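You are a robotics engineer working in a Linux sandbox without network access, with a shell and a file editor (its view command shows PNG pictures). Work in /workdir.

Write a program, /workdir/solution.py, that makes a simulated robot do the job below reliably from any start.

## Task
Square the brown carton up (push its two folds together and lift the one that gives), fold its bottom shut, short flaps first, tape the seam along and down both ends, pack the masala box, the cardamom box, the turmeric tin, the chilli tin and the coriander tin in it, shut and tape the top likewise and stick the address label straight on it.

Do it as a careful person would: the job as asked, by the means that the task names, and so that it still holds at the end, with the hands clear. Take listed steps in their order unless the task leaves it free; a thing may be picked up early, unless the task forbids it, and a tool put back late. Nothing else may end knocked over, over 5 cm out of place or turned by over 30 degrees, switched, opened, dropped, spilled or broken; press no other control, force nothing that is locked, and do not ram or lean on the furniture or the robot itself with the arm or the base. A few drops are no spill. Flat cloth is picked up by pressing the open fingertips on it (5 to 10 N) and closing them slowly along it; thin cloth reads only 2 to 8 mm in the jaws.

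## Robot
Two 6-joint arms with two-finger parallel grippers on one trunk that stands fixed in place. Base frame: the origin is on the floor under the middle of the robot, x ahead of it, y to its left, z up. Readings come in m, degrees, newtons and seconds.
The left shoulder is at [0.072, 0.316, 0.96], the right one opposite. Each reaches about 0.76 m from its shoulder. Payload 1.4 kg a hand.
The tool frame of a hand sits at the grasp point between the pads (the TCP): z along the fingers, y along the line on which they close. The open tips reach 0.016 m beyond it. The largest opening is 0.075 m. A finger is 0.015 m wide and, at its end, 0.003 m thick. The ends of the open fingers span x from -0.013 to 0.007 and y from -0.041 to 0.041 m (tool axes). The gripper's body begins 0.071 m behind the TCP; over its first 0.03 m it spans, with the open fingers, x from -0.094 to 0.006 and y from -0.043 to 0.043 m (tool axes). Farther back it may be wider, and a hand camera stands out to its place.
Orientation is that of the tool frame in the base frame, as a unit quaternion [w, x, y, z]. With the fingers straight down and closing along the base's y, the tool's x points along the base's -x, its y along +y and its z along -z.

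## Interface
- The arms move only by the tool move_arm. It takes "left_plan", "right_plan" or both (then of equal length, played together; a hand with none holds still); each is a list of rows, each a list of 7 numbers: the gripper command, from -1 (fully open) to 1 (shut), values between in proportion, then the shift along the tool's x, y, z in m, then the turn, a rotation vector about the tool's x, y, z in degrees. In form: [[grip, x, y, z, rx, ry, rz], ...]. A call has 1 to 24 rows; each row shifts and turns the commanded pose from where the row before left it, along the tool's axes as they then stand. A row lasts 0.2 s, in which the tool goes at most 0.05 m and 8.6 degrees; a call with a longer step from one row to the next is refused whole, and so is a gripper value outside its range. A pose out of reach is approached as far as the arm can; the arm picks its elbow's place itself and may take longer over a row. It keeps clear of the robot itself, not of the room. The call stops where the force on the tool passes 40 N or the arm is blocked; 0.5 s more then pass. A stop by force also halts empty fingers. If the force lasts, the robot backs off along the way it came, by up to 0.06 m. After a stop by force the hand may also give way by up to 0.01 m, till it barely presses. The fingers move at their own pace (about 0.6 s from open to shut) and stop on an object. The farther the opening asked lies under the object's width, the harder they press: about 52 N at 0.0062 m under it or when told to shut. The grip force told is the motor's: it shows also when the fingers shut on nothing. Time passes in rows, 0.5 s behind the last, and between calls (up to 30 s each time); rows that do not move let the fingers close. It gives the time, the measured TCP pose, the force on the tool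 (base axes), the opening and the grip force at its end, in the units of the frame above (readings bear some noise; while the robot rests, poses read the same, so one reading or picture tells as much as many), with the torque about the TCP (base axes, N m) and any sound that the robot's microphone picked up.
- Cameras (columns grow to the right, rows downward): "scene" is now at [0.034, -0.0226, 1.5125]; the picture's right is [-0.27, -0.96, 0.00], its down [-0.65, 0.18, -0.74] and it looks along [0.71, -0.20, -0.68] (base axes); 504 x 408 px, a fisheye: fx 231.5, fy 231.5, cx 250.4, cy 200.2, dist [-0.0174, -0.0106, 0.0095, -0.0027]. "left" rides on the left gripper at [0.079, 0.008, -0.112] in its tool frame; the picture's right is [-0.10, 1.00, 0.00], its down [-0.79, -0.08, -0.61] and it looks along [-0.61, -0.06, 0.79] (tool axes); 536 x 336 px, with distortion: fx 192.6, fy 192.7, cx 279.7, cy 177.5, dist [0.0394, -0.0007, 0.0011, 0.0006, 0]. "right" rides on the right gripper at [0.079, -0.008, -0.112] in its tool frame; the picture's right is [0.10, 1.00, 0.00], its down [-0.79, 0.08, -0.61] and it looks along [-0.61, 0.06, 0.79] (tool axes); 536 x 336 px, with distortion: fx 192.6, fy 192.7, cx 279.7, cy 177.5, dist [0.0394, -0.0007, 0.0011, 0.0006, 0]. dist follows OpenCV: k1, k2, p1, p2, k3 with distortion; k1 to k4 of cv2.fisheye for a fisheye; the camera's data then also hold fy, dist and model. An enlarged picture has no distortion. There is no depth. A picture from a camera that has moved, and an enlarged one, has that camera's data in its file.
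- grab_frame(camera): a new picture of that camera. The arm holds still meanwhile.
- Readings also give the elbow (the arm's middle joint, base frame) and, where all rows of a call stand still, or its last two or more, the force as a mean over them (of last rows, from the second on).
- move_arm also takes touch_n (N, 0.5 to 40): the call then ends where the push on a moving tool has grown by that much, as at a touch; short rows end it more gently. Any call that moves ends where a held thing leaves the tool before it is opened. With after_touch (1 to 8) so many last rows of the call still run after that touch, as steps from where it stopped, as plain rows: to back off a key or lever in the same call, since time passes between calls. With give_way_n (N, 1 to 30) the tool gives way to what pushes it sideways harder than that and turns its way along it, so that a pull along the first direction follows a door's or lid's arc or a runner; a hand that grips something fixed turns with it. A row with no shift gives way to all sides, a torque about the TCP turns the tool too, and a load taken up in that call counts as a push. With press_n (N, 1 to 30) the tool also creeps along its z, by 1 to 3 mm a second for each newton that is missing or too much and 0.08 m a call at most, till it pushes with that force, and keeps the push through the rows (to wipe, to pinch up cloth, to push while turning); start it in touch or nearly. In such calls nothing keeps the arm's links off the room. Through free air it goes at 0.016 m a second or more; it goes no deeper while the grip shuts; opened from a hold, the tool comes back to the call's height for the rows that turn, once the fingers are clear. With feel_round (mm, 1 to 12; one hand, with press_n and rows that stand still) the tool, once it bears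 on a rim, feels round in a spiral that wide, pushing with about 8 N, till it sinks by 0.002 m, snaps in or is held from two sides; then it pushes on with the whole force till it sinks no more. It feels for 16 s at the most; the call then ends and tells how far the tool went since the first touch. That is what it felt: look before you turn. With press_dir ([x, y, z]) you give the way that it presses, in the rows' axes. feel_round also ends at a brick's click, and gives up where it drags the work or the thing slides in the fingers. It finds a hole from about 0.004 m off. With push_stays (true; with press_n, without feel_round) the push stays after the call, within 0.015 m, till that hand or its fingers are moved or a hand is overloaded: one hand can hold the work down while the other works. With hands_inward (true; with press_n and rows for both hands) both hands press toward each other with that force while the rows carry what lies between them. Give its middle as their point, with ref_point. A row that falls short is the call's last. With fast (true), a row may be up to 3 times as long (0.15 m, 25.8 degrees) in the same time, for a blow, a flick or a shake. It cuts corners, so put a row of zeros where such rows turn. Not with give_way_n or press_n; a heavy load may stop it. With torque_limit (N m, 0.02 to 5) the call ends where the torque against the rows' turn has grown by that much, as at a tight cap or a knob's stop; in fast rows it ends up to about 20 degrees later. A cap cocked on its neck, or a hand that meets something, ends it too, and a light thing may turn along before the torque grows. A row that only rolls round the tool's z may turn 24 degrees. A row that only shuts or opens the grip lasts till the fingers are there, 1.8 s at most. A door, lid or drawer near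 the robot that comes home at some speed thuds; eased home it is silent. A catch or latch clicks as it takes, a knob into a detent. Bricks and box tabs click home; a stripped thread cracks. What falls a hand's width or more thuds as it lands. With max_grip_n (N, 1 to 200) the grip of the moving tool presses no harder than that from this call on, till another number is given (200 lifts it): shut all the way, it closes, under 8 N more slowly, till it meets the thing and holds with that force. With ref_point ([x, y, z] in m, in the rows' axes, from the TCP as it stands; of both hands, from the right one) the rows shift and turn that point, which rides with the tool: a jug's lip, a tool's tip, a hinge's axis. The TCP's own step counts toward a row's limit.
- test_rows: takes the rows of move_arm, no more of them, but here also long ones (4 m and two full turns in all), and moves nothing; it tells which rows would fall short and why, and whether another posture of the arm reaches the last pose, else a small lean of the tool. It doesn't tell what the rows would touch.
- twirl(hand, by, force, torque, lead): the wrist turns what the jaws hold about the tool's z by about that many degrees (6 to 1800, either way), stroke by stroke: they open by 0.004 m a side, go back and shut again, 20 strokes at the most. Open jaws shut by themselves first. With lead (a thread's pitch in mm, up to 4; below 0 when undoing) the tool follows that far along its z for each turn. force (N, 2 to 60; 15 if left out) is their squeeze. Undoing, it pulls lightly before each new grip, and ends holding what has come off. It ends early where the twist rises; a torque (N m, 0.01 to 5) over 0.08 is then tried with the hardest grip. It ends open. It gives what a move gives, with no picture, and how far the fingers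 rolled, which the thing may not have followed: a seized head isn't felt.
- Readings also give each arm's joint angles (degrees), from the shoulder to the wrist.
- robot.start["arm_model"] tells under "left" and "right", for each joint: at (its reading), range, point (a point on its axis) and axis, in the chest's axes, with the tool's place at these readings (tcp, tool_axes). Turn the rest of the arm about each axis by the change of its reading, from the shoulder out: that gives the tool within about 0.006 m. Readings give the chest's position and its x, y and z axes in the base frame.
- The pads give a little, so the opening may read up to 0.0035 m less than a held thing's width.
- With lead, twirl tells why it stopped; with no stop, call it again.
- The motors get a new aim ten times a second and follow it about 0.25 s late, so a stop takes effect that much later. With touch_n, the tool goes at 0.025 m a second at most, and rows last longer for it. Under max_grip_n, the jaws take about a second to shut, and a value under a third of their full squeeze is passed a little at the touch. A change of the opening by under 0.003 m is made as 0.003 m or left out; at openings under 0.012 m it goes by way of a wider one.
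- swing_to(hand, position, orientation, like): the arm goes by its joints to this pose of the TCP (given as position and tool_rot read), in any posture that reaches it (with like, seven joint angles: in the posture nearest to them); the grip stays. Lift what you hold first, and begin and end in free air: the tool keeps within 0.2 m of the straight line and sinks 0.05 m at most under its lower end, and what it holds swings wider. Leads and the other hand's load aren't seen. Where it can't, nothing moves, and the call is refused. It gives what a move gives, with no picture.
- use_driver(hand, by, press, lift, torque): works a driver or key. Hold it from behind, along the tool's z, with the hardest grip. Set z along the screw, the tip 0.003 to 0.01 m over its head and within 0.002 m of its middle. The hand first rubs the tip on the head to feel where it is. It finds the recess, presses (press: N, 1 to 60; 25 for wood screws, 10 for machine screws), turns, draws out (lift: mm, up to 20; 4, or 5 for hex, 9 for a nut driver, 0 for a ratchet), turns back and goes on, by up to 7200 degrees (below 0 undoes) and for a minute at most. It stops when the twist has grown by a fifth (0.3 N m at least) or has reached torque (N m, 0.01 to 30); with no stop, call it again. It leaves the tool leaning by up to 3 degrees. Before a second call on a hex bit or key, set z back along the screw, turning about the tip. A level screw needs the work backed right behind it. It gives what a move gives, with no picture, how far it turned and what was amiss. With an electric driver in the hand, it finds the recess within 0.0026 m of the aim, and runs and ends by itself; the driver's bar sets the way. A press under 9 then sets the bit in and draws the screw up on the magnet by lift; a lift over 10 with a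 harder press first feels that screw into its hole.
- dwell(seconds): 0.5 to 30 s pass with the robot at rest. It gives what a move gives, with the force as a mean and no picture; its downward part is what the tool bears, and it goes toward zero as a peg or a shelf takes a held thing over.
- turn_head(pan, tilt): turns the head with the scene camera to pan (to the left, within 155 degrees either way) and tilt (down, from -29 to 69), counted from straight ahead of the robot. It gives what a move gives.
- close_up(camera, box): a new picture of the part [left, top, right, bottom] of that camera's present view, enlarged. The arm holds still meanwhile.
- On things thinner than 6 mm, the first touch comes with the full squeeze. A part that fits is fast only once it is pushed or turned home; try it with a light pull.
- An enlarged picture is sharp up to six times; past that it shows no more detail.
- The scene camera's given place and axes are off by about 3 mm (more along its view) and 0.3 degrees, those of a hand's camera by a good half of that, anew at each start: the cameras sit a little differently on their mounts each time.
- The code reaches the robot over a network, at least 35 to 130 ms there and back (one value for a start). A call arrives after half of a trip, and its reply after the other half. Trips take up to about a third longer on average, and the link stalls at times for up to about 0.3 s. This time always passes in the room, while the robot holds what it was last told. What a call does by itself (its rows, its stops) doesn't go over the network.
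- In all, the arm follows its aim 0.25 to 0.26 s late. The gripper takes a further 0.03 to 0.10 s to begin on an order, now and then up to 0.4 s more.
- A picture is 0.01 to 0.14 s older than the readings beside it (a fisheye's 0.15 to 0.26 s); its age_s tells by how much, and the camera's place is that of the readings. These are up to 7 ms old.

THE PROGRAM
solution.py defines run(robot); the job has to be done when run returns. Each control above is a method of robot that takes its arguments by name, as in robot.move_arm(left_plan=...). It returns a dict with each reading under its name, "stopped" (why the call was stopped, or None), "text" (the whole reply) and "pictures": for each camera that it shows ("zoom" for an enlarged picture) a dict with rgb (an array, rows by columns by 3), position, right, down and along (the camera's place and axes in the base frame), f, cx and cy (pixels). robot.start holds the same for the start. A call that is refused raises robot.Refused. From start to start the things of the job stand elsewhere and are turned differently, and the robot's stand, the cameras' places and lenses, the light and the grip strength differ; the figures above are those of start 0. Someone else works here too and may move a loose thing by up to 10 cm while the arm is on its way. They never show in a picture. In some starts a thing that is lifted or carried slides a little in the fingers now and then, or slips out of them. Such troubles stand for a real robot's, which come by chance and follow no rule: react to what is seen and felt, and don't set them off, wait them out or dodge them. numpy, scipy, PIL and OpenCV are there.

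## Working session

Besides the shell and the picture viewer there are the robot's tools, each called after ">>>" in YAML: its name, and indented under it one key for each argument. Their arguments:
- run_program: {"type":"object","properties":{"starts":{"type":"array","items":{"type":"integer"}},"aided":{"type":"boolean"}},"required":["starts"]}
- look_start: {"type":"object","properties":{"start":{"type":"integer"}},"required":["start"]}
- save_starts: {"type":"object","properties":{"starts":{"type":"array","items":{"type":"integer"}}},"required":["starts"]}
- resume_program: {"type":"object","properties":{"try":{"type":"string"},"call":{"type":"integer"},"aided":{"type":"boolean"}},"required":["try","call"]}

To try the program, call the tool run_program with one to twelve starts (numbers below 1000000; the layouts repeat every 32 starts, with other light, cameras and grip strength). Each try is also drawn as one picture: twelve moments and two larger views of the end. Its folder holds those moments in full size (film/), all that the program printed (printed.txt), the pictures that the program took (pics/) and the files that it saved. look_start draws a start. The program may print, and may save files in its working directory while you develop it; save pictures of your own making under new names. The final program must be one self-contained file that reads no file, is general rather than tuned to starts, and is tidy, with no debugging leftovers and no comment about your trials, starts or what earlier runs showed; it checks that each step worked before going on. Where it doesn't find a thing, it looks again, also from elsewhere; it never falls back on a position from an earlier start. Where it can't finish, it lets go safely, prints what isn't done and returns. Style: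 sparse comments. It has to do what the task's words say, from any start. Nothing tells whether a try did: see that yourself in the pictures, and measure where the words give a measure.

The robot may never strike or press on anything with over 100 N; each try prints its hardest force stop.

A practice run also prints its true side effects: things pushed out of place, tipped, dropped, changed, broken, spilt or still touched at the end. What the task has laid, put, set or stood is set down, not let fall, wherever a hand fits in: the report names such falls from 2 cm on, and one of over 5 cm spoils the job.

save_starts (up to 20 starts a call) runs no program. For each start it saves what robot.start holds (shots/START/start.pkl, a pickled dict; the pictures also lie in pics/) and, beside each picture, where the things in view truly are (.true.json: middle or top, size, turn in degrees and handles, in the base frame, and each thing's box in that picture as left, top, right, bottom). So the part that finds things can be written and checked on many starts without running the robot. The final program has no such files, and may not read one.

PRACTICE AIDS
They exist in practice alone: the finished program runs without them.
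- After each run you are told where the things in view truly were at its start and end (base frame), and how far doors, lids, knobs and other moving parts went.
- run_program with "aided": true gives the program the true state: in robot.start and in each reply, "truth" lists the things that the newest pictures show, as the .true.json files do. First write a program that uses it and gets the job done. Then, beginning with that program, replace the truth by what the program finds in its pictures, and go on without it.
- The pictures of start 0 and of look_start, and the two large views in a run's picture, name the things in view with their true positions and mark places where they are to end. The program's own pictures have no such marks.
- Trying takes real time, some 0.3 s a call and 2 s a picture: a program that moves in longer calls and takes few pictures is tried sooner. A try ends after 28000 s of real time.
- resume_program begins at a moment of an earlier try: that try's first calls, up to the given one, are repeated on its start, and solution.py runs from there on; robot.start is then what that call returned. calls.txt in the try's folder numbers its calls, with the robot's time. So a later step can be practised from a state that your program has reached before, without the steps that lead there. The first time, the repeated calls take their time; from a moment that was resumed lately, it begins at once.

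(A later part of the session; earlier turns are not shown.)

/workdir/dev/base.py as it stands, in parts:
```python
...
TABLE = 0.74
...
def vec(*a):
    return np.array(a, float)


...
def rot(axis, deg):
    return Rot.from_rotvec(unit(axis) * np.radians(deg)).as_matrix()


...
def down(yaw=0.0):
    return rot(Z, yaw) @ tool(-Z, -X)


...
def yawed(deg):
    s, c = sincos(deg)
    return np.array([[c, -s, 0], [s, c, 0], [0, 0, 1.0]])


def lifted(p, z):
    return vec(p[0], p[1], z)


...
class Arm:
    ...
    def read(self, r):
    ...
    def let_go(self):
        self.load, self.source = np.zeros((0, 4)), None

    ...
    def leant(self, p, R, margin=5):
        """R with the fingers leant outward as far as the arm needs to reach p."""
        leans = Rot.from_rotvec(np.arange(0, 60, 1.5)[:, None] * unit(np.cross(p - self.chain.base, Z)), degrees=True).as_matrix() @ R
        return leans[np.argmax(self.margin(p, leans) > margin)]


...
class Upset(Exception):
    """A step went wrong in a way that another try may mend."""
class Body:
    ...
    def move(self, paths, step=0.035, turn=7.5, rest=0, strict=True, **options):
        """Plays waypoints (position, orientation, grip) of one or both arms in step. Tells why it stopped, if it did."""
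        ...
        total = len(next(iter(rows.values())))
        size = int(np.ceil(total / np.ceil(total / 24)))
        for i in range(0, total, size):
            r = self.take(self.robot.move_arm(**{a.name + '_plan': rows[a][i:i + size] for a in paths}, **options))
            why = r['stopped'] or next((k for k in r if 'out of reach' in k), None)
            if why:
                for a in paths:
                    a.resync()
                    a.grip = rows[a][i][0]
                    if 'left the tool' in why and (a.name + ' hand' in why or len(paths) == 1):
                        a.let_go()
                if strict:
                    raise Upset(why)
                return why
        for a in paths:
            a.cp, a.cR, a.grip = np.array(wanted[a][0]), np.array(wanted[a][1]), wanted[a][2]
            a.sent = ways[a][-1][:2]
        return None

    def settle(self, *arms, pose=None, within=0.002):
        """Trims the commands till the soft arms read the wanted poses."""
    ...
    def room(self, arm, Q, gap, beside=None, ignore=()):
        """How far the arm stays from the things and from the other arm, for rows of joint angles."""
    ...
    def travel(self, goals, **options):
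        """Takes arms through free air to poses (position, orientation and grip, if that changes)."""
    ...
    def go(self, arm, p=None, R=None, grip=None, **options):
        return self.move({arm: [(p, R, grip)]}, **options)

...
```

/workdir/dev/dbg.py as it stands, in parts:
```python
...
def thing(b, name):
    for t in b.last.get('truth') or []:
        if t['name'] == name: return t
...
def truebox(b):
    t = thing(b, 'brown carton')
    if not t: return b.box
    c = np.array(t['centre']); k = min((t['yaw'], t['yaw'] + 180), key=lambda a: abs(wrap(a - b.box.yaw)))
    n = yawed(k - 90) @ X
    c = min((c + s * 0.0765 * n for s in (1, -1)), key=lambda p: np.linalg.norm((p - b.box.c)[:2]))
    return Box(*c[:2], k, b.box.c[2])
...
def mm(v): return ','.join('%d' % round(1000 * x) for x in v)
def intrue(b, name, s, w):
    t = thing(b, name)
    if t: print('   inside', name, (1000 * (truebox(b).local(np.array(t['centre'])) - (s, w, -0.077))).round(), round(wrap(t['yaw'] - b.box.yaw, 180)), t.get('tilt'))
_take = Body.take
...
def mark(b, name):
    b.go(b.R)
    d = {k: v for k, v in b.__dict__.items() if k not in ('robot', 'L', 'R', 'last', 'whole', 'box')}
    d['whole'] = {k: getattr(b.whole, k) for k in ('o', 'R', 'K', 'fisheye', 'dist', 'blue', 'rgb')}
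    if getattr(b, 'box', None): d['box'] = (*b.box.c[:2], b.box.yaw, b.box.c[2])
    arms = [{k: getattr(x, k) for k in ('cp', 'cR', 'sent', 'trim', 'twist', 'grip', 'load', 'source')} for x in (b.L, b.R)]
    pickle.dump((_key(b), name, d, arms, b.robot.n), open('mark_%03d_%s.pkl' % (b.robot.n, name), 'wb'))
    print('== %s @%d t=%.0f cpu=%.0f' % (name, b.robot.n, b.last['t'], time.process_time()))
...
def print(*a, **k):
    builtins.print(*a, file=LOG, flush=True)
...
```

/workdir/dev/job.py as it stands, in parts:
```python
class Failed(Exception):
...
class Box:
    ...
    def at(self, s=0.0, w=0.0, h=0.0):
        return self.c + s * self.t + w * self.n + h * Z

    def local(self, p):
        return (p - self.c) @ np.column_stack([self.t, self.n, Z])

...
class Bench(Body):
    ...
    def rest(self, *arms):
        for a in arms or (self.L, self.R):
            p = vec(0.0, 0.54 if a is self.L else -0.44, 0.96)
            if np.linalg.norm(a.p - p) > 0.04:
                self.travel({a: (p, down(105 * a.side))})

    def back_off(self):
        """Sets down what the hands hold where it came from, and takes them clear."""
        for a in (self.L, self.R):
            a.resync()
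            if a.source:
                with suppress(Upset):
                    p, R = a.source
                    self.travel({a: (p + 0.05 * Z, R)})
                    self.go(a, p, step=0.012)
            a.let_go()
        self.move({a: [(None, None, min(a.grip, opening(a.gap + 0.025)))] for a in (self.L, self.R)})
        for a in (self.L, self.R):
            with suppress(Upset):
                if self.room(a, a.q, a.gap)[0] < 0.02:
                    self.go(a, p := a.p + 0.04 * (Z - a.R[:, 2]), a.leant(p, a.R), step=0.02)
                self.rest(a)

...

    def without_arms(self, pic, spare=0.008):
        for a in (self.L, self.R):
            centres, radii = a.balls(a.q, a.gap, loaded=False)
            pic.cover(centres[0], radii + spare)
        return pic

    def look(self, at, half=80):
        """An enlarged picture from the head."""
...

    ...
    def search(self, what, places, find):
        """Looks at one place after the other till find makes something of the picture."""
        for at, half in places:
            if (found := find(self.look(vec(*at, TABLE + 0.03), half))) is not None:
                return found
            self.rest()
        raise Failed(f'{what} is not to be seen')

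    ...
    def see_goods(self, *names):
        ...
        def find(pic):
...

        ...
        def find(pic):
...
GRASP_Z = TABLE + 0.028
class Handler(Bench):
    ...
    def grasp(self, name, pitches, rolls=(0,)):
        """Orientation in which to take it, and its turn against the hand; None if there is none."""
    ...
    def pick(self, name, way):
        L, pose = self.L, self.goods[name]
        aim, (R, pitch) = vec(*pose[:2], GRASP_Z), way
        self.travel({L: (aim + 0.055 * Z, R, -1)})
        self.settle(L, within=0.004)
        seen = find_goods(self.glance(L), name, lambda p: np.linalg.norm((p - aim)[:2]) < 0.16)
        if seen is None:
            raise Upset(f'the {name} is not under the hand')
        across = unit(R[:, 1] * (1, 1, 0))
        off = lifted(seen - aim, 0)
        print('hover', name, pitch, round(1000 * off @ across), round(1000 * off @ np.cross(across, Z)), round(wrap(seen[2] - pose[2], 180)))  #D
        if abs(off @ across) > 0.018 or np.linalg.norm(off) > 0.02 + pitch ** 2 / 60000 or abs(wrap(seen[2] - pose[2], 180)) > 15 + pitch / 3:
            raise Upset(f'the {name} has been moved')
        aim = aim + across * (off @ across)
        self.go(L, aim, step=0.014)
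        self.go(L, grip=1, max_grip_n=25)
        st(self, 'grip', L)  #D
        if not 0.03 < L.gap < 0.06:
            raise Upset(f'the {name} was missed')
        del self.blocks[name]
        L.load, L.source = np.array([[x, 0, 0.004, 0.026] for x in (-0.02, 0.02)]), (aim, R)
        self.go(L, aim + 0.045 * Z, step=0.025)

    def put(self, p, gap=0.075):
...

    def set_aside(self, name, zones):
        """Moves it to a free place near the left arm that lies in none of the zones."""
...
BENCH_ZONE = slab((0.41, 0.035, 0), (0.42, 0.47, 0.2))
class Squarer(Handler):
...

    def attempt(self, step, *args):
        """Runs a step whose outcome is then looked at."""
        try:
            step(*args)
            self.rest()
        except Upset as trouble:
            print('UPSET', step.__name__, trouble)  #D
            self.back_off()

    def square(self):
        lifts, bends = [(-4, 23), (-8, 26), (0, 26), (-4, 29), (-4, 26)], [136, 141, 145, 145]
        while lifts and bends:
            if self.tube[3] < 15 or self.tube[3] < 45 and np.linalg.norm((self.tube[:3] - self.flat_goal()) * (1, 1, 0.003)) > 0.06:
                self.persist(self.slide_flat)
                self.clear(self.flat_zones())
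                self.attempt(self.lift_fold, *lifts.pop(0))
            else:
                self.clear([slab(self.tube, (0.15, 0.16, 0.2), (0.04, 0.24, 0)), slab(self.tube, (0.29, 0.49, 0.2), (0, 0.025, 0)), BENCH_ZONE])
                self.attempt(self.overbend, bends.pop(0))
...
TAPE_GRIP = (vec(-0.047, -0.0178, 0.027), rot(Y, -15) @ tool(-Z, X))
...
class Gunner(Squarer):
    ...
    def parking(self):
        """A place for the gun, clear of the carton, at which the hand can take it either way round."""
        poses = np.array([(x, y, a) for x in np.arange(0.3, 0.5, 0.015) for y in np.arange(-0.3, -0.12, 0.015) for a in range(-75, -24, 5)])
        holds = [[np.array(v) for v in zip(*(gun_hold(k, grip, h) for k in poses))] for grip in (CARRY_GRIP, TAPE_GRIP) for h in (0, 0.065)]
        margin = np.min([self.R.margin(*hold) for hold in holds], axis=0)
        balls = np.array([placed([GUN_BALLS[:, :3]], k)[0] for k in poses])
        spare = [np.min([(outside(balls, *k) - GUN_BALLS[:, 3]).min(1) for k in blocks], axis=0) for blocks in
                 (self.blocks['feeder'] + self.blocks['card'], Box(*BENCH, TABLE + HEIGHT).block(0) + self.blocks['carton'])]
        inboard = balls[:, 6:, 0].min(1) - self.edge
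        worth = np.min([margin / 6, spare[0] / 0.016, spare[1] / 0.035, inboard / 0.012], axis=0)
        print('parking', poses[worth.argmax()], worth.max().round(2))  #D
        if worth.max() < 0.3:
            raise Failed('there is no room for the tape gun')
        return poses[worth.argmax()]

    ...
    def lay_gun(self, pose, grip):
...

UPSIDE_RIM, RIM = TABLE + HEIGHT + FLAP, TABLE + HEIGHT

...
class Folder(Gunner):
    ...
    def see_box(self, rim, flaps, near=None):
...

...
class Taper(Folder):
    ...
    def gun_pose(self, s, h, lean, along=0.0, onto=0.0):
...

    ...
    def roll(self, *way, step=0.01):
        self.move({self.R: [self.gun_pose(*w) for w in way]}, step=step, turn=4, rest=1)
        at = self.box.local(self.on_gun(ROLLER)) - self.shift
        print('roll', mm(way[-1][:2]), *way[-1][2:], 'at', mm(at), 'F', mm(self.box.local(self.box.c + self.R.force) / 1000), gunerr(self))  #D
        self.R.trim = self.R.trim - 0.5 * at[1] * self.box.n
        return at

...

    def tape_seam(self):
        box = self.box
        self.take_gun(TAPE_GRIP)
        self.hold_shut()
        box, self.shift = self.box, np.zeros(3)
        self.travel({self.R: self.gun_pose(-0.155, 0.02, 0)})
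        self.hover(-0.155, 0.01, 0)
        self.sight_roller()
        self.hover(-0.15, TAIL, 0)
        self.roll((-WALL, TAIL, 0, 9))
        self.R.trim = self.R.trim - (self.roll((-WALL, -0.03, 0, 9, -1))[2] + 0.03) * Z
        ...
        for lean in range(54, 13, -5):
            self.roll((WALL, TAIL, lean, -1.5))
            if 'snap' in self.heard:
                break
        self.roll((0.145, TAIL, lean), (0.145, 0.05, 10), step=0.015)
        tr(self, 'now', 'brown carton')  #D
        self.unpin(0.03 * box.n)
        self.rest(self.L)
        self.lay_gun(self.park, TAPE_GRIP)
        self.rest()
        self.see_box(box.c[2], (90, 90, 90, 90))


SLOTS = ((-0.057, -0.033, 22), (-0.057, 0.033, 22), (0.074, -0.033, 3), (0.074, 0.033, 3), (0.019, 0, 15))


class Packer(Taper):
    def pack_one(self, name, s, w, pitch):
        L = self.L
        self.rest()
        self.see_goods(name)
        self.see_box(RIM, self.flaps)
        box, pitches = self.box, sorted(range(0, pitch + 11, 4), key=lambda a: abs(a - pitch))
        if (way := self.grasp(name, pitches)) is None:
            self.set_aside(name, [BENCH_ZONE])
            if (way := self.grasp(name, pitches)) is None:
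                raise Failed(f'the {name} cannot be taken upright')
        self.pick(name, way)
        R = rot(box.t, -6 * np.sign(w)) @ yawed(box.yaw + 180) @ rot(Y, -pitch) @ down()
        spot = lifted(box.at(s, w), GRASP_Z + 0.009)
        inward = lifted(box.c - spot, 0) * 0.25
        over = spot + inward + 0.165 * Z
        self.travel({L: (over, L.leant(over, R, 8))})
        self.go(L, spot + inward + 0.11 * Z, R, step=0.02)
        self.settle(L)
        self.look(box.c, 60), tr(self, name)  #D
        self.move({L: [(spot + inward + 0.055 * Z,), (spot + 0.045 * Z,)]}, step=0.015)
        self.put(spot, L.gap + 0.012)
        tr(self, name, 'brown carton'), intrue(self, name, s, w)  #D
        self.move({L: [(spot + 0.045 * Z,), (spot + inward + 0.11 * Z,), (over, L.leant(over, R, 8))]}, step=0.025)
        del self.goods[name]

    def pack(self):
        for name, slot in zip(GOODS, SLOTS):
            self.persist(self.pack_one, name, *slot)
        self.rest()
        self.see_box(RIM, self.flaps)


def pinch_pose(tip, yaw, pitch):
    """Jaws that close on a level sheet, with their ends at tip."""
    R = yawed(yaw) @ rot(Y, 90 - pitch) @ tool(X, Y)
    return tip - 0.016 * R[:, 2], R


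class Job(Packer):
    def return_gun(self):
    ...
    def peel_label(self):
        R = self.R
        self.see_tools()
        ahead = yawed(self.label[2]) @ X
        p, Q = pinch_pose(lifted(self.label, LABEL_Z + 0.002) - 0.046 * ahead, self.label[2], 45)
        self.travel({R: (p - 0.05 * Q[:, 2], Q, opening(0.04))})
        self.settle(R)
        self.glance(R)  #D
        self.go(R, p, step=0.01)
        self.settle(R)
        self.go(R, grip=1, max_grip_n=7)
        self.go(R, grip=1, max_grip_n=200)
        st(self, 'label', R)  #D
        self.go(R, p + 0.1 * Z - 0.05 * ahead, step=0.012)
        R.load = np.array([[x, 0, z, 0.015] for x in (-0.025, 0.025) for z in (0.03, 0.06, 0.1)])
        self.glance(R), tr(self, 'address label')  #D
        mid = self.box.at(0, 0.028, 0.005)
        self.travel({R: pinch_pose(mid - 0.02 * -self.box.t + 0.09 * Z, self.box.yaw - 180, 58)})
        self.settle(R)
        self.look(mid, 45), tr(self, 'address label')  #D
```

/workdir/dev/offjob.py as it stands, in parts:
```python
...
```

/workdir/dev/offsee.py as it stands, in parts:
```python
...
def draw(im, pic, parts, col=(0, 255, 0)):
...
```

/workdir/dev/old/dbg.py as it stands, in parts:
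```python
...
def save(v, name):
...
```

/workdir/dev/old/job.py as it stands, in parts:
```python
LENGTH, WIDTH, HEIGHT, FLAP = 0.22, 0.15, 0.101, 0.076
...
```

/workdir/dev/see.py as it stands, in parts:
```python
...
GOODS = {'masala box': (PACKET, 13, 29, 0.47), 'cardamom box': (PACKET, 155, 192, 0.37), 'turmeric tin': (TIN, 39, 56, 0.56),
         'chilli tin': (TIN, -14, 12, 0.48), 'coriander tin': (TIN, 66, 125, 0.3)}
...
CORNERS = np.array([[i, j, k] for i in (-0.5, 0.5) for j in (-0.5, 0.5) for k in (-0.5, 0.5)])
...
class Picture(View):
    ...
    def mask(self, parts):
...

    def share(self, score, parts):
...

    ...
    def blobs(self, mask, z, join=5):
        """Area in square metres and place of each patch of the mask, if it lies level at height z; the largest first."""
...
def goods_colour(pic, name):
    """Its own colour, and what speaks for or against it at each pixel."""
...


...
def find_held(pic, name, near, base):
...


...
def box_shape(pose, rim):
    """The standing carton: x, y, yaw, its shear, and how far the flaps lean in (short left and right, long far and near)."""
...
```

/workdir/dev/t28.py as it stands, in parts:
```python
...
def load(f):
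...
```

```bash
cd /workdir/dev; python3 - <<'E'
s = open('job.py').read()
a = s.index('class Packer(Taper):'); b = s.index('def pinch_pose')
s = s[:a] + '''class Packer(Taper):
    def sight_held(self, name):
        """Where the held thing truly is against the hand's reading, along and across the carton."""
        L, box = self.L, self.box
        seen = find_held(self.look(L.p, 50), name, vec(*L.p[:2], box.yaw), L.p[2] - 0.03)
        if seen is None:
            raise Upset(f'the {name} is not to be seen in the hand')
        s, w, _ = np.clip(box.local(seen) - box.local(L.p), -0.02, 0.02)
        self.across.append(w)
        print('held', mm((s, w)), thing(self, name) and mm(box.local(np.array(thing(self, name)['centre'])) - box.local(L.p)))  #D
        return s * box.t + np.median(self.across) * box.n

    def pack_one(self, name, s, w, pitch):
        L, box = self.L, self.box
        self.see_goods(name)
        pitches = sorted(range(0, pitch + 11, 4), key=lambda a: abs(a - pitch))
        if (way := self.grasp(name, pitches)) is None:
            self.set_aside(name, [BENCH_ZONE])
            if (way := self.grasp(name, pitches)) is None:
                raise Failed(f'the {name} cannot be taken upright')
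        self.pick(name, way)
        R = rot(box.t, -7 * np.sign(w)) @ yawed(box.yaw + 180) @ rot(Y, -pitch) @ down()
        spot = lifted(box.at(s, w), GRASP_Z + 0.009)
        inward = lifted(box.c - spot, 0) * 0.25
        over = spot + inward + 0.165 * Z
        self.travel({L: (over, L.leant(over, R, 8))})
        self.go(L, spot + inward + 0.11 * Z, R, step=0.02)
        self.settle(L)
        spot = spot - self.sight_held(name)
        self.move({L: [(spot + inward + 0.055 * Z,), (spot + 0.045 * Z,)]}, step=0.015)
        self.put(spot, L.gap + 0.012)
        intrue(self, name, s, w)  #D
        self.move({L: [(spot + 0.045 * Z,), (spot + inward + 0.11 * Z,), (over, L.leant(over, R, 8))]}, step=0.025)

    def packed(self, name):
        pic = self.see_box(RIM, self.flaps)
        mouth = pic.mask([self.box.c + CORNERS * (LENGTH, WIDTH, 0) @ yawed(-self.box.yaw)]) > 0
        return any(area > 0.0003 for area, _ in pic.blobs(goods_colour(pic, name)[0] & mouth, TABLE + 0.04, 3))

    def pack(self):
        self.across = []
        for name, slot in zip(GOODS, SLOTS):
            self.until(lambda: self.packed(name), f'the {name} is not in the carton', self.pack_one, name, *slot)
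            del self.goods[name]
            self.blocks.pop(name, None)


''' + s[b:]
s = s.replace("""    def attempt(self, step, *args):
        \"\"\"Runs a step whose outcome is then looked at.\"\"\"
        try:
            step(*args)
            self.rest()
        except Upset as trouble:
            print('UPSET', step.__name__, trouble)  #D
            self.back_off()

""", "")
s = s.replace("""    def without_arms(self, pic""", """    def attempt(self, step, *args):
        \"\"\"Runs a step whose outcome is then looked at.\"\"\"
        try:
            step(*args)
            self.rest()
        except Upset as trouble:
            print('UPSET', step.__name__, trouble)  #D
            self.back_off()

    def until(self, done, failure, step, *args, tries=5):
        for _ in range(tries):
            self.attempt(step, *args)
            if done():
                return
            print('AGAIN', failure)  #D
        raise Failed(failure)

    def without_arms(self, pic""")
s = s.replace("""            if (found := find(self.look(vec(*at, TABLE + 0.03), half))) is not None:
                return found
            self.rest()
""", """            self.picture = self.look(vec(*at, TABLE + 0.03), half)
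            if (found := find(self.picture)) is not None:
                return found
            self.rest(*(a for a in (self.L, self.R) if self.room(a, a.q, a.gap)[0] > 0.01))
""")
s = s.replace("""        for a in arms or (self.L, self.R):
            p = vec(0.0, 0.54""", """        for a in arms or (self.L, self.R):
            p = vec(0.0, 0.54""")
s = s.replace("""        pic = self.see_box(RIM, self.flaps)
        mouth = pic.mask(""", """        self.see_box(RIM, self.flaps)
        pic = self.picture
        mouth = pic.mask(""")
s = s.replace("if not 0.03 < L.gap < 0.06:", "if not 0.03 < L.gap < 0.068:")
s = s.replace("mid = self.box.at(0, 0.028, 0.005)", "mid = self.box.at(0, -0.028, 0.005)")
open('job.py', 'w').write(s)
s = open('dbg.py').read()
s = s.replace("('robot', 'L', 'R', 'last', 'whole', 'box')", "('robot', 'L', 'R', 'last', 'whole', 'box', 'picture')")
s = s.replace("print('   inside', name, (1000 * (truebox(b).local(np.array(t['centre'])) - (s, w, -0.077))).round(),", "print('   inside', name, mm(truebox(b).local(np.array(t['centre'])) - (s, w, -0.077)),")
open('dbg.py', 'w').write(s)
E
grep -n "def rest" -A6 job.py; ./upto peel_label
```

```text
48:    def rest(self, *arms):
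49-        for a in arms or (self.L, self.R):
50-            p = vec(0.0, 0.54 if a is self.L else -0.44, 0.96)
51-            if np.linalg.norm(a.p - p) > 0.04:
52-                self.travel({a: (p, down(105 * a.side))})
53-
54-    def back_off(self):
```

```bash
cd /workdir/dev; python3 - <<'E'
s = open('job.py').read()
s = s.replace("""            self.rest(*(a for a in (self.L, self.R) if self.room(a, a.q, a.gap)[0] > 0.01))
""", """            for a in (self.L, self.R):
                if not len(a.load) and self.room(a, a.q, a.gap)[0] > 0.01:
                    self.rest(a)
""")
open('job.py', 'w').write(s)
E
./upto peel_label
```

```text
(no output)
```

>>> resume_program:
  try: "079_start56"
  call: 330
  aided: true

```text
start 56: the program ran to its end; ended at 1053 s after 175 calls; force stops 0; side effects: none; picture: runs/080_start56/film.png
truly, at the start (base frame, m): masala box middle [0.337, 0.451, 0.758], turned 41.0 degrees; brown carton inside top [0.366, 0.141, 0.818], turned -104.0 degrees; cardamom box middle [0.614, 0.327, 0.758], turned -95.0 degrees; turmeric tin middle [0.431, 0.306, 0.76], turned -154.0 degrees; chilli tin middle [0.251, 0.238, 0.76], turned -153.0 degrees; coriander tin middle [0.609, 0.196, 0.76], turned 167.0 degrees; address label middle [0.268, -0.523, 0.815], turned -61.0 degrees; brown carton back bottom flap middle [0.287, 0.006, 0.751], turned to 0.0 degrees (shut 90.0, open 0.0); brown carton back wall middle [0.373, -0.016, 0.751], turned to 178.0 degrees (shut 90.0, open 0.0); brown carton left bottom flap middle [0.336, 0.184, 0.748], turned to 0.0 degrees (shut 90.0, open 0.0); brown carton front bottom flap middle [0.323, 0.151, 0.742], turned to 0.0 degrees (shut 90.0, open 0.0);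 brown carton back top flap middle [0.459, -0.037, 0.751], turned to 0.0 degrees (shut 90.0, open 0.0); brown carton left wall middle [0.418, 0.164, 0.748], turned to 2.0 degrees (shut 90.0, open 0.0); brown carton front top flap middle [0.496, 0.108, 0.742], turned to 0.0 degrees (shut 90.0, open 0.0); brown carton left top flap middle [0.5, 0.143, 0.748], turned to 0.0 degrees (shut 90.0, open 0.0); red tape gun middle [0.388, -0.331, 0.769], turned 2.0 degrees
truly, at the end (base frame, m): brown carton middle [0.505, 0.093, 0.792], turned -33.0 degrees; cardamom box middle [0.536, 0.016, 0.765], turned 148.0 degrees; coriander tin middle [0.45, 0.042, 0.766], turned 138.0 degrees; address label middle [0.268, -0.523, 0.815], turned -61.0 degrees; red tape gun middle [0.354, -0.297, 0.769], turned -58.0 degrees; label feeder middle [0.291, -0.51, 0.777], turned -61.0 degrees; brown carton back wall middle [0.427, -0.039, 0.792], turned to 92.6 degrees (shut 90.0, open 0.0); brown carton back top flap middle [0.441, -0.018, 0.871], turned to 42.3 degrees (shut 90.0, open 0.0); brown carton back bottom flap middle [0.448, -0.007, 0.742], turned to 90.2 degrees (shut 90.0, open 0.0); brown carton right top flap middle [0.527, -0.015, 0.84], turned to 88.5 degrees (shut 90.0, open 0.0); brown carton right wall middle [0.56, -0.034, 0.792], turned to 87.4 degrees (shut 90.0, open 0.0); brown carton right bottom flap middle [0.527, -0.015, 0.746], turned to 89.9 degrees (shut 90.0, open 0.0); brown carton left top flap middle [0.405, 0.068, 0.84], turned to 88.6 degrees (shut 90.0, open 0.0); brown carton left wall middle [0.372, 0.088, 0.792], turned to 87.4 degrees (shut 90.0, open 0.0); brown carton front bottom flap middle [0.484, 0.061, 0.742], turned to 90.2 degrees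 (shut 90.0, open 0.0); brown carton front top flap middle [0.49, 0.069, 0.869], turned to 47.4 degrees (shut 90.0, open 0.0)
truly, parts that move: brown carton back bottom flap turns from 90 (shut) to 0 (open) degrees: 0 at the start, 0 to 90.4 on the way, 90.2 at the end; brown carton back wall turns from 90 (shut) to 0 (open) degrees: 178 at the start, 92.6 to 178 on the way, 92.6 at the end; brown carton left bottom flap turns from 90 (shut) to 0 (open) degrees: 0 at the start, 0 to 93.5 on the way, 90 at the end; brown carton front bottom flap turns from 90 (shut) to 0 (open) degrees: 0 at the start, 0 to 90.5 on the way, 90.2 at the end; brown carton back top flap turns from 90 (shut) to 0 (open) degrees: 0 at the start, -76.3 to 85.1 on the way, 42.3 at the end; brown carton left wall turns from 90 (shut) to 0 (open) degrees: 2 at the start, 2 to 87.4 on the way, 87.4 at the end; brown carton front top flap turns from 90 (shut) to 0 (open) degrees: 0 at the start, -35.5 to 90.3 on the way, 47.4 at the end; brown carton left top flap turns from 90 (shut) to 0 (open) degrees: 0 at the start, -51.1 to 121.9 on the way, 88.6 at the end
FAILED tape_seam2 stopped in row 1 (right hand): the held thing left the tool; the commanded pose is now the measured one
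```

```bash
/workdir/lg 080 | grep -v "heard: rip\|grip l\|^hover"
```

```text
#### /workdir/runs/080_start56
resumed after spread_flaps 0.001
held 12,4 9,6,-16
 put l t763 482,-44,786 e 6,-5,15 F -7,5,16 gap 46.9
 inside masala box -11,3,3 0 2
seen box 451,23 148,0,-47,-34,-35,-39 err 5,-1 1.3 90
 put l t796 553,330,771 e 0,1,9 F -7,-2,7 gap 49.5
held 13,13 9,8,-19
 put l t820 531,4,785 e 8,-3,16 F -6,4,14 gap 47.2
 inside cardamom box -11,-2,3 -2 2
seen box 467,25 146,0,-47,-34,-38,-39 err 4,-2 0.6 90
seen turmeric tin 436,382 0 err 5,8 -36.0 
held 8,7 11,5,-9
 put l t856 388,32,778 e -3,3,2 F -1,0,2 gap 52.5
 inside turmeric tin 2,3,4 26 0
seen box 462,23 148,0,-47,-34,-36,-39 err 3,-2 0.5 90
held 11,11 12,7,-8
 put l t889 424,76,781 e 1,-2,5 F -2,2,12 gap 52.5
 inside chilli tin -5,-6,4 79 0
seen box 467,28 148,0,-47,-31,-36,-39 err 5,-3 1.3 90
 [t=912.7] STOP stopped in row 1 (left hand): the held thing left the tool
UPSET pack_one stopped in row 1 (left hand): the held thing left the tool; the commanded pose is now the measured one
seen box 467,28 148,0,-47,-30,-36,-39 err 5,-3 1.3 90
AGAIN the coriander tin is not in the carton
held 10,6 13,4,-10
 put l t941 454,30,778 e -2,3,3 F -1,1,2 gap 52.1
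 inside coriander tin -1,3,3 -10 5
seen box 467,28 148,0,-47,-30,-36,-39 err 5,-3 1.3 90
== pack @457 t=954 cpu=11
 T: bbf=90 bc 503,95,792/-33/90 lbf=90 ltf=122 rbf=90 rtf=122
short [([ 0.058, -0.013, -0.022]), ([-0.068, -0.01 , -0.025])]
 T: bc 503,95,792/-33/90 btf=-37 ftf=-35 lbf=90 ltf=63 rtf=63
 T: bbf=90 bc 503,95,792/-33/90 btf=-37 ftf=-35 ltf=93 rbf=90 rtf=87
 long l t1001 498,50,893 e -8,1,6 F -2,5,6 gap 0.7
 long r t1001 497,-25,859 e 1,-2,6 F -4,-4,4 gap 0.0
 T: bbf=90 bc 504,95,792/-33/90 btf=-37 ftf=50 ltf=93 rbf=90 rtf=87
 T: bc 505,93,792/-33/90 btf=-37 fbf=90 ftf=74 ltf=89 rbf=90 rtf=88
 shut l t1020 498,40,855 e -6,-12,16 F 0,1,10 gap 0.0
 shut r t1020 450,5,861 e 15,17,20 F 1,2,6 gap 0.0
 T: bbf=90 bc 505,93,792/-33/90 btf=85 fbf=90 ftf=90 ltf=90 rtf=90
seen box 466,28 147,0,90,90,48,40 err 3,-1 0.3 90
== shut_top @495 t=1038 cpu=13
gun hover (([1., 1., 0.]), (-0.1))
 gun r t1050 332,-276,767 e 0,1,0 F 0,0,3 gap 21.8
 [t=1052.4] STOP stopped in row 1 (right hand): the held thing left the tool
FAILED tape_seam2 stopped in row 1 (right hand): the held thing left the tool; the commanded pose is now the measured one
 T: bbf=90 bc 505,93,792/-33/90 btf=42 ltf=89 rbf=90 rtf=88
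```

```bash
cd /workdir/runs/080_start56; tail -8 calls.txt; grep -n " 91[0-9]\.\| 90[5-9]\." calls.txt; cat printed.txt | head; grep -n "grip l\|^hover" log.txt | tail -4
```

```text
498 1045.8 s move_arm
499 1046.8 s move_arm
500 1046.9 s grab_frame
501 1048.8 s move_arm
502 1050.0 s move_arm
503 1051.3 s move_arm
504 1052.4 s move_arm
505 1052.5 s close_up
426:426 905.6 s move_arm
427:427 906.6 s move_arm
428:428 906.7 s grab_frame
429:429 908.2 s move_arm
430:430 910.2 s move_arm
431:431 911.2 s move_arm
432:432 912.7 s move_arm
433:433 913.7 s move_arm
434:434 917.9 s move_arm
435:435 918.0 s close_up
436:436 918.5 s close_up
FAILED tape_seam2 stopped in row 1 (right hand): the held thing left the tool; the commanded pose is now the measured one
30:hover coriander tin 16 3 1 0
31:   grip l t910 463,482,770 e 3,2,1 F 1,0,2 gap 52.1
36:hover coriander tin 16 5 1 0
37:   grip l t928 484,482,768 e 4,1,0 F 0,0,2 gap 52.1
```

```bash
cd /workdir/dev; python3 - <<'E'
s = open('base.py').read()
s = s.replace("""                    a.grip = rows[a][i][0]
                    if 'left the tool' in why and (a.name + ' hand' in why or len(paths) == 1):
                        a.let_go()
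                if strict:
""", """                    a.grip = rows[a][i][0]
                lost = [a for a in (self.L, self.R) if 'left the tool' in why and a.name + ' hand' in why and len(a.load)]
                for a in lost:
                    a.let_go()
                if strict or lost:
""")
open('base.py', 'w').write(s)
s = open('job.py').read()
s = s.replace("UPSIDE_RIM, RIM = TABLE + HEIGHT + FLAP, TABLE + HEIGHT", "UPSIDE_RIM, RIM = TABLE + HEIGHT + FLAP, TABLE + HEIGHT + 0.002")
s = s.replace("""    def tape_seam(self):
        box = self.box
""", """    def lay_tape(self):
        box = self.box
""")
s = s.replace("""        self.lay_gun(self.park, TAPE_GRIP)
        self.rest()
        self.see_box(box.c[2], (90, 90, 90, 90))
""", """        self.lay_gun(self.park, TAPE_GRIP)

    def taped(self):
        self.see_box(self.box.c[2], (90, 90, 59, 59))
        box, pic = self.box, self.picture
        patches = [[[box.at(s, w, 0.003) + CORNERS * (0.025, 0.016, 0) @ yawed(-box.yaw)] for w in (0, -0.055, 0.055)] for s in np.linspace(-0.09, 0.09, 7)]
        richer = [pic.share(pic.sat, seam) - np.mean([pic.share(pic.sat, side) for side in sides]) for seam, *sides in patches]
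        print('taped', np.round(richer, 2))  #D
        return min(self.flaps) > 70 and min(richer) > 0.08

    def tape_seam(self):
        self.until(self.taped, 'the seam is not taped', self.lay_tape)
""")
s = s.replace("""        self.move({self.R: [self.gun_pose(*w) for w in way]}, step=step, turn=4, rest=1)""", """        self.move({self.R: [self.gun_pose(*w) for w in way]}, step=step, turn=4, rest=1, strict=False)""")
s = s.replace("def sight_held(self, name):", "def sight_held(self, name, hang):").replace("L.p[2] - 0.03)", "L.p[2] - hang)")
s = s.replace("""        spot = lifted(box.at(s, w), GRASP_Z + 0.009)
""", """        hang = GRASP_Z - TABLE + 0.00025 * pitch
        spot = lifted(box.at(s, w), TABLE + 0.009 + hang)
""").replace("self.sight_held(name)", "self.sight_held(name, hang)")
s = s.replace("""            raise Failed('there is no room for the tape gun')""", """            raise Failed('there is no room for the tape gun')""")
open('job.py', 'w').write(s)
E
./upto peel_label
```

```text
(no output)
```

>>> resume_program:
  try: "080_start56"
  call: 495
  aided: true

```text
start 56: the program ran to its end; ended at 1043 s after 11 calls; force stops 0; side effects: coriander tin was dropped, not set down; picture: runs/081_start56/film.png
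truly, at the start (base frame, m): masala box middle [0.337, 0.451, 0.758], turned 41.0 degrees; brown carton inside top [0.366, 0.141, 0.818], turned -104.0 degrees; cardamom box middle [0.614, 0.327, 0.758], turned -95.0 degrees; turmeric tin middle [0.431, 0.306, 0.76], turned -154.0 degrees; chilli tin middle [0.251, 0.238, 0.76], turned -153.0 degrees; coriander tin middle [0.609, 0.196, 0.76], turned 167.0 degrees; address label middle [0.268, -0.523, 0.815], turned -61.0 degrees; brown carton back bottom flap middle [0.287, 0.006, 0.751], turned to 0.0 degrees (shut 90.0, open 0.0); brown carton back wall middle [0.373, -0.016, 0.751], turned to 178.0 degrees (shut 90.0, open 0.0); brown carton left bottom flap middle [0.336, 0.184, 0.748], turned to 0.0 degrees (shut 90.0, open 0.0); brown carton front bottom flap middle [0.323, 0.151, 0.742], turned to 0.0 degrees (shut 90.0, open 0.0); brown carton back top flap middle [0.459, -0.037, 0.751], turned to 0.0 degrees (shut 90.0, open 0.0); brown carton left wall middle [0.418, 0.164, 0.748], turned to 2.0 degrees (shut 90.0, open 0.0); brown carton front top flap middle [0.496, 0.108, 0.742], turned to 0.0 degrees (shut 90.0, open 0.0); brown carton left top flap middle [0.5, 0.143, 0.748], turned to 0.0 degrees (shut 90.0, open 0.0); red tape gun middle [0.388, -0.331, 0.769], turned 2.0 degrees
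truly, at the end (base frame, m): brown carton middle [0.375, -0.13, 0.792], turned -90.0 degrees; masala box middle [0.247, -0.2, 0.765], turned -90.0 degrees; brown carton inside top [0.298, -0.13, 0.748], turned -90.0 degrees; cardamom box middle [0.296, -0.199, 0.765], turned 89.0 degrees; turmeric tin middle [0.252, -0.053, 0.768], turned 119.0 degrees; chilli tin middle [0.251, -0.115, 0.766], turned 102.0 degrees; coriander tin middle [0.349, 0.313, 0.76], turned 179.0 degrees; address label middle [0.268, -0.523, 0.815], turned -61.0 degrees; label feeder middle [0.291, -0.51, 0.777], turned -61.0 degrees; brown carton right top flap middle [0.299, -0.27, 0.868], turned to -41.4 degrees (shut 90.0, open 0.0); brown carton back top flap middle [0.213, -0.136, 0.88], turned to -11.6 degrees (shut 90.0, open 0.0); brown carton right wall middle [0.297, -0.245, 0.792], turned to 87.4 degrees (shut 90.0, open 0.0); brown carton back wall middle [0.221, -0.136, 0.792], turned to 92.6 degrees (shut 90.0, open 0.0); red tape gun middle [0.353, -0.331, 0.769], turned -34.0 degrees; brown carton right bottom flap middle [0.296, -0.207, 0.746], turned to 89.9 degrees (shut 90.0, open 0.0)
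truly, parts that move: brown carton back bottom flap turns from 90 (shut) to 0 (open) degrees: 0 at the start, 0 to 90.4 on the way, 90.2 at the end; brown carton back wall turns from 90 (shut) to 0 (open) degrees: 178 at the start, 92.6 to 178 on the way, 92.6 at the end; brown carton left bottom flap turns from 90 (shut) to 0 (open) degrees: 0 at the start, 0 to 93.5 on the way, 89.9 at the end; brown carton front bottom flap turns from 90 (shut) to 0 (open) degrees: 0 at the start, 0 to 90.4 on the way, 90.2 at the end; brown carton back top flap turns from 90 (shut) to 0 (open) degrees: 0 at the start, -42.5 to 0 on the way, -11.6 at the end; brown carton left wall turns from 90 (shut) to 0 (open) degrees: 2 at the start, 2 to 87.4 on the way, 87.4 at the end; brown carton front top flap turns from 90 (shut) to 0 (open) degrees: 0 at the start, -35.5 to 0 on the way, -34.8 at the end; brown carton left top flap turns from 90 (shut) to 0 (open) degrees: 0 at the start, -52.2 to 0 on the way, -43.4 at the end
FAILED tape_seam2 the tape gun or the label is not to be seen
```

```bash
/workdir/lg 081 | grep -v "heard: rip\|grip l\|^hover"
```

```text
#### /workdir/runs/081_start56
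resumed after shut_top 1.2045
 TIGHT route right [ 0.023 -0.015 -0.015] rest
 [t=1024.6] right hand out of reach, approached as far as the arm can: row 14 (row 14: the arm would meet the robot's body; short by 0.004 m and 1.0 degrees)
 TIGHT route right [ 0.026 -0.015 -0.015] rest
 [t=1026.0] right hand out of reach, approached as far as the arm can: row 4 (row 4: the arm would meet the other arm; short by 0.011 m and 1.0 degrees)
UPSET lay_tape right hand out of reach, approached as far as the arm can
seen box 351,-86 127,0,90,90,67,44 err 53,44 37.4 90
 T: btf=-12 rbf=90 rtf=-41
taped [-0.02 -0.04 0.04 0.08 0.08 0.04 -0.03]
AGAIN the seam is not taped
FAILED tape_seam2 the tape gun or the label is not to be seen
 T: bc 375,-130,792/-90/90 btf=-12 rbf=90 rtf=-41
```

>>> resume_program:
  try: "079_start56"
  call: 487
  aided: true

```text
start 56: the program ran to its end; ended at 1399 s after 216 calls; force stops 0; side effects: none; picture: runs/082_start56/film.png
truly, at the start (base frame, m): masala box middle [0.337, 0.451, 0.758], turned 41.0 degrees; brown carton inside top [0.366, 0.141, 0.818], turned -104.0 degrees; cardamom box middle [0.614, 0.327, 0.758], turned -95.0 degrees; turmeric tin middle [0.431, 0.306, 0.76], turned -154.0 degrees; chilli tin middle [0.251, 0.238, 0.76], turned -153.0 degrees; coriander tin middle [0.609, 0.196, 0.76], turned 167.0 degrees; address label middle [0.268, -0.523, 0.815], turned -61.0 degrees; brown carton back bottom flap middle [0.287, 0.006, 0.751], turned to 0.0 degrees (shut 90.0, open 0.0); brown carton back wall middle [0.373, -0.016, 0.751], turned to 178.0 degrees (shut 90.0, open 0.0); brown carton left bottom flap middle [0.336, 0.184, 0.748], turned to 0.0 degrees (shut 90.0, open 0.0);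 brown carton front bottom flap middle [0.323, 0.151, 0.742], turned to 0.0 degrees (shut 90.0, open 0.0); brown carton back top flap middle [0.459, -0.037, 0.751], turned to 0.0 degrees (shut 90.0, open 0.0); brown carton left wall middle [0.418, 0.164, 0.748], turned to 2.0 degrees (shut 90.0, open 0.0); brown carton front top flap middle [0.496, 0.108, 0.742], turned to 0.0 degrees (shut 90.0, open 0.0); brown carton left top flap middle [0.5, 0.143, 0.748], turned to 0.0 degrees (shut 90.0, open 0.0); red tape gun middle [0.388, -0.331, 0.769], turned 2.0 degrees
truly, at the end (base frame, m): brown carton middle [0.484, 0.115, 0.792], turned -25.0 degrees; masala box middle [0.482, -0.017, 0.765], turned -21.0 degrees; cardamom box middle [0.511, 0.046, 0.765], turned 152.0 degrees; chilli tin middle [0.39, 0.105, 0.768], turned -125.0 degrees; coriander tin middle [0.433, 0.062, 0.767], turned 144.0 degrees; address label middle [0.268, -0.523, 0.815], turned -61.0 degrees; label feeder middle [0.291, -0.51, 0.777], turned -61.0 degrees; red tape gun middle [0.365, -0.308, 0.769], turned -60.0 degrees
truly, parts that move: brown carton back bottom flap turns from 90 (shut) to 0 (open) degrees: 0 at the start, 0 to 90.4 on the way, 90 at the end; brown carton back wall turns from 90 (shut) to 0 (open) degrees: 178 at the start, 92.5 to 178 on the way, 92.6 at the end; brown carton left bottom flap turns from 90 (shut) to 0 (open) degrees: 0 at the start, 0 to 93.5 on the way, 89.7 at the end; brown carton front bottom flap turns from 90 (shut) to 0 (open) degrees: 0 at the start, 0 to 90.4 on the way, 90 at the end; brown carton back top flap turns from 90 (shut) to 0 (open) degrees: 0 at the start, -37.2 to 90.3 on the way, 52.6 at the end; brown carton left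 wall turns from 90 (shut) to 0 (open) degrees: 2 at the start, 2 to 87.4 on the way, 87.4 at the end; brown carton front top flap turns from 90 (shut) to 0 (open) degrees: 0 at the start, -35.5 to 90.3 on the way, 52.9 at the end; brown carton left top flap turns from 90 (shut) to 0 (open) degrees: 0 at the start, -56.1 to 117.3 on the way, 88.8 at the end
FAILED tape_seam2 the seam is not taped
```

```bash
/workdir/lg 082 | grep -v "heard: rip\|grip l\|^hover"
```

```text
#### /workdir/runs/082_start56
resumed after shut_top 0.0038
gun hover (([2., 2., 0.]), (-0.3))
 gun r t1037 331,-277,768 e -1,0,1 F 0,0,2 gap 21.8
 pin l t1052 392,94,858 e 8,-8,14 F -6,2,29 gap 73.9
 T: bc 503,120,792/-31/90 btf=86 fbf=90 ftf=90 lbf=90 ltf=90
seen box 466,53 149,0,90,90,28,83 err 2,-2 -0.2 90
 T: btf=86 fbf=90 ftf=90 lbf=90 ltf=90
 pin l t1062 398,103,858 e 11,-6,14 F -6,1,29 gap 73.9
 T: bc 503,120,792/-31/90 btf=89 fbf=90 ftf=90 lbf=90 ltf=90
seen box 466,52 149,0,90,90,28,88 err 2,-2 -0.3 90
 T: btf=89 fbf=90 ftf=90 lbf=90 ltf=90
 pin l t1070 403,108,857 e 12,-7,13 F -7,2,31 gap 73.9
 T: bc 503,120,792/-31/90 btf=89 fbf=90 ftf=90 lbf=90 ltf=90
seen box 465,52 149,0,90,90,28,85 err 1,-2 -0.0 90
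 T: btf=89 fbf=90 ftf=90 lbf=90 ltf=90
 pin l t1079 405,124,858 e 11,2,14 F -5,2,26 gap 74.2
 T: bc 498,119,792/-30/90 btf=50 fbf=90 ftf=52 lbf=90 ltf=89
seen box 463,50 150,0,90,90,52,49 err 3,-2 0.2 90
 T: btf=50 fbf=90 ftf=52 lbf=90 ltf=89
UPSET lay_tape the long flaps cannot be held down
seen box 462,52 150,0,90,90,52,48 err 3,-1 0.2 90
taped [ 0.03 0.03 -0.03 -0.07 0.04 0.02 0.01]
AGAIN the seam is not taped
gun hover (([2., 1., 0.]), (-0.0))
 gun r t1115 334,-279,768 e 3,-2,1 F -1,1,3 gap 21.8
 pin l t1129 390,94,858 e 11,-7,14 F -6,1,29 gap 73.9
 T: bc 498,119,792/-30/90 btf=88 fbf=90 ftf=90 lbf=90 ltf=90
seen box 462,50 151,0,90,90,-9,86 err 3,-2 0.5 90
 T: btf=88 fbf=90 ftf=90 lbf=90 ltf=90
 pin l t1136 397,98,859 e 14,-7,15 F -6,0,26 gap 73.9
 T: bc 498,119,792/-30/90 btf=89 fbf=90 ftf=90 lbf=90 ltf=90
seen box 463,50 150,0,90,90,26,89 err 3,-2 0.4 90
 T: btf=89 fbf=90 ftf=90 lbf=90 ltf=90
 pin l t1144 398,106,859 e 12,-6,15 F -7,0,28 gap 73.9
 T: bc 498,119,792/-30/90 btf=88 fbf=90 ftf=90 lbf=90 ltf=90
seen box 463,51 150,0,90,90,27,86 err 3,-2 0.4 90
 T: btf=88 fbf=90 ftf=90 lbf=90 ltf=90
 pin l t1151 401,123,856 e 11,4,12 F -7,2,29 gap 74.2
 T: bc 495,118,792/-29/90 btf=52 fbf=90 ftf=53 lbf=90 ltf=90
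seen box 460,50 151,0,90,90,53,48 err 2,-1 0.1 90
 T: btf=52 fbf=90 ftf=53 lbf=90 ltf=90
UPSET lay_tape the long flaps cannot be held down
seen box 461,50 151,0,90,90,54,49 err 3,-1 0.1 90
taped [ 0.03 0.03 -0.03 -0.06 0.03 0.02 0.02]
AGAIN the seam is not taped
gun hover (([4., 1., 1.]), (-0.3))
 gun r t1188 332,-278,767 e 2,-1,0 F -1,0,2 gap 21.8
 pin l t1202 390,91,859 e 13,-7,15 F -6,0,27 gap 73.9
 T: bc 495,118,792/-29/90 btf=89 fbf=90 ftf=90 lbf=90 ltf=90
seen box 461,49 151,0,90,90,21,86 err 3,-2 0.4 90
 T: btf=89 fbf=90 ftf=90 lbf=90 ltf=90
 pin l t1211 392,96,859 e 11,-8,15 F -7,1,29 gap 73.9
 T: bc 495,118,792/-29/90 btf=89 fbf=90 ftf=90 lbf=90 ltf=90
seen box 461,49 151,0,90,90,27,86 err 3,-2 0.4 90
 T: btf=89 fbf=90 ftf=90 lbf=90 ltf=90
 pin l t1221 394,108,857 e 9,-2,13 F -7,0,31 gap 73.9
 T: bc 495,118,792/-29/90 btf=90 fbf=90 ftf=90 lbf=90 ltf=90
seen box 461,50 151,0,90,90,26,89 err 3,-1 0.4 90
 T: btf=90 fbf=90 ftf=90 lbf=90 ltf=90
 pin l t1230 395,121,855 e 7,4,11 F -6,2,30 gap 74.2
 T: bc 492,117,792/-28/90 btf=52 fbf=90 ftf=53 lbf=90 ltf=89
seen box 459,48 153,0,90,90,54,49 err 3,-1 0.6 90
 T: btf=52 fbf=90 ftf=53 lbf=90 ltf=89
UPSET lay_tape the long flaps cannot be held down
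seen box 458,48 152,0,90,90,54,50 err 2,-1 -0.7 90
taped [ 0.02 0.03 -0.02 -0.05 0.01 0.02 0.02]
AGAIN the seam is not taped
gun hover (([2., 1., 1.]), (-0.4))
 gun r t1267 327,-281,766 e 0,-2,-1 F -2,0,0 gap 21.8
 pin l t1280 386,88,859 e 12,-6,15 F -6,1,28 gap 73.9
 T: bc 491,117,792/-27/90 btf=90 fbf=90 ftf=90 lbf=90 ltf=90
seen box 458,47 153,0,90,90,28,89 err 2,-2 -0.3 90
 T: btf=90 fbf=90 ftf=90 lbf=90 ltf=90
 pin l t1287 389,92,860 e 12,-8,16 F -5,1,26 gap 73.9
 T: bc 491,117,792/-27/90 btf=89 fbf=90 ftf=90 lbf=90 ltf=90
seen box 458,47 153,0,90,90,6,89 err 1,-2 -0.2 90
 T: btf=89 fbf=90 ftf=90 lbf=90 ltf=90
 pin l t1295 393,102,858 e 13,-5,14 F -7,1,28 gap 73.9
 T: bc 491,117,792/-28/90 btf=90 fbf=90 ftf=90 lbf=90 ltf=90
seen box 458,48 153,0,90,90,26,89 err 3,-2 0.8 90
 T: btf=90 fbf=90 ftf=90 lbf=90 ltf=90
 pin l t1302 394,115,856 e 11,0,13 F -6,2,28 gap 74.2
 T: bc 487,116,792/-26/90 btf=53 fbf=90 ftf=53 lbf=90 ltf=89
seen box 456,46 154,0,90,90,53,50 err 2,-1 -0.3 90
 T: btf=53 fbf=90 ftf=53 lbf=90 ltf=89
UPSET lay_tape the long flaps cannot be held down
seen box 455,46 154,0,90,90,54,50 err 2,-1 0.0 90
taped [ 0.03 0.04 -0.02 -0.06 0.03 0.02 0.02]
AGAIN the seam is not taped
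gun hover (([2., 1., 0.]), (-0.6))
 gun r t1338 324,-279,767 e -1,-2,0 F 0,0,2 gap 21.8
 pin l t1350 382,85,859 e 12,-6,15 F -6,0,27 gap 73.9
 T: bc 486,116,792/-26/90 btf=90 fbf=90 ftf=90 lbf=90 ltf=90
seen box 456,45 154,0,90,90,32,89 err 3,-3 0.2 90
 T: btf=90 fbf=90 ftf=90 lbf=90 ltf=90
 pin l t1359 384,90,857 e 11,-7,13 F -8,2,31 gap 73.9
 T: bc 486,116,792/-26/90 btf=90 fbf=90 ftf=90 lbf=90 ltf=90
seen box 455,45 154,0,90,90,7,89 err 3,-2 0.2 90
 T: btf=90 fbf=90 ftf=90 lbf=90 ltf=90
 pin l t1367 387,97,857 e 11,-6,13 F -8,0,29 gap 73.9
 T: bc 486,116,792/-26/90 btf=90 fbf=90 ftf=90 lbf=90 ltf=90
seen box 455,46 154,0,90,90,8,89 err 3,-1 -0.1 90
 T: btf=90 fbf=90 ftf=90 lbf=90 ltf=90
 pin l t1376 388,116,855 e 7,5,11 F -7,3,31 gap 74.6
 T: bc 485,116,792/-26/90 btf=53 fbf=90 ftf=53 lbf=90 ltf=90
seen box 455,46 155,0,90,90,54,49 err 3,-2 0.6 90
 T: btf=53 fbf=90 ftf=53 lbf=90 ltf=90
UPSET lay_tape the long flaps cannot be held down
seen box 455,46 155,0,90,90,54,49 err 3,0 -0.4 90
taped [ 0.03 0.04 -0.02 -0.08 0.05 0.02 0.02]
AGAIN the seam is not taped
FAILED tape_seam2 the seam is not taped
 T: bc 484,115,792/-25/90
```

```bash
cd /workdir/dev; cat > t35.py <<'E'
from t28 import *
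ims = []
for f, pose, rim in (('082_start56/p003_see_box', (0.466, 0.053, 149, 0, 90, 90, 28, 83), RIM), ('082_start56/p006_see_box', (0.463, 0.05, 150, 0, 90, 90, 52, 49), RIM), ('078_start56/p003_see_box', (0.443, 0.016, 148, 0, 90, 90, 83, 92), UPSIDE_RIM)):
    p = load('/workdir/runs/' + f)
    im = (p.rgb * (0.6 + 0.4 * p.free[..., None]) * 1.3).clip(0, 255).astype(np.uint8)
    draw(im, p, box_shape(vec(*pose), rim)[-3::2]); ims.append(im)
Image.fromarray(np.hstack(ims)).save('/tmp/a.png')
E
python3 t35.py
```

```text
(no output)
```

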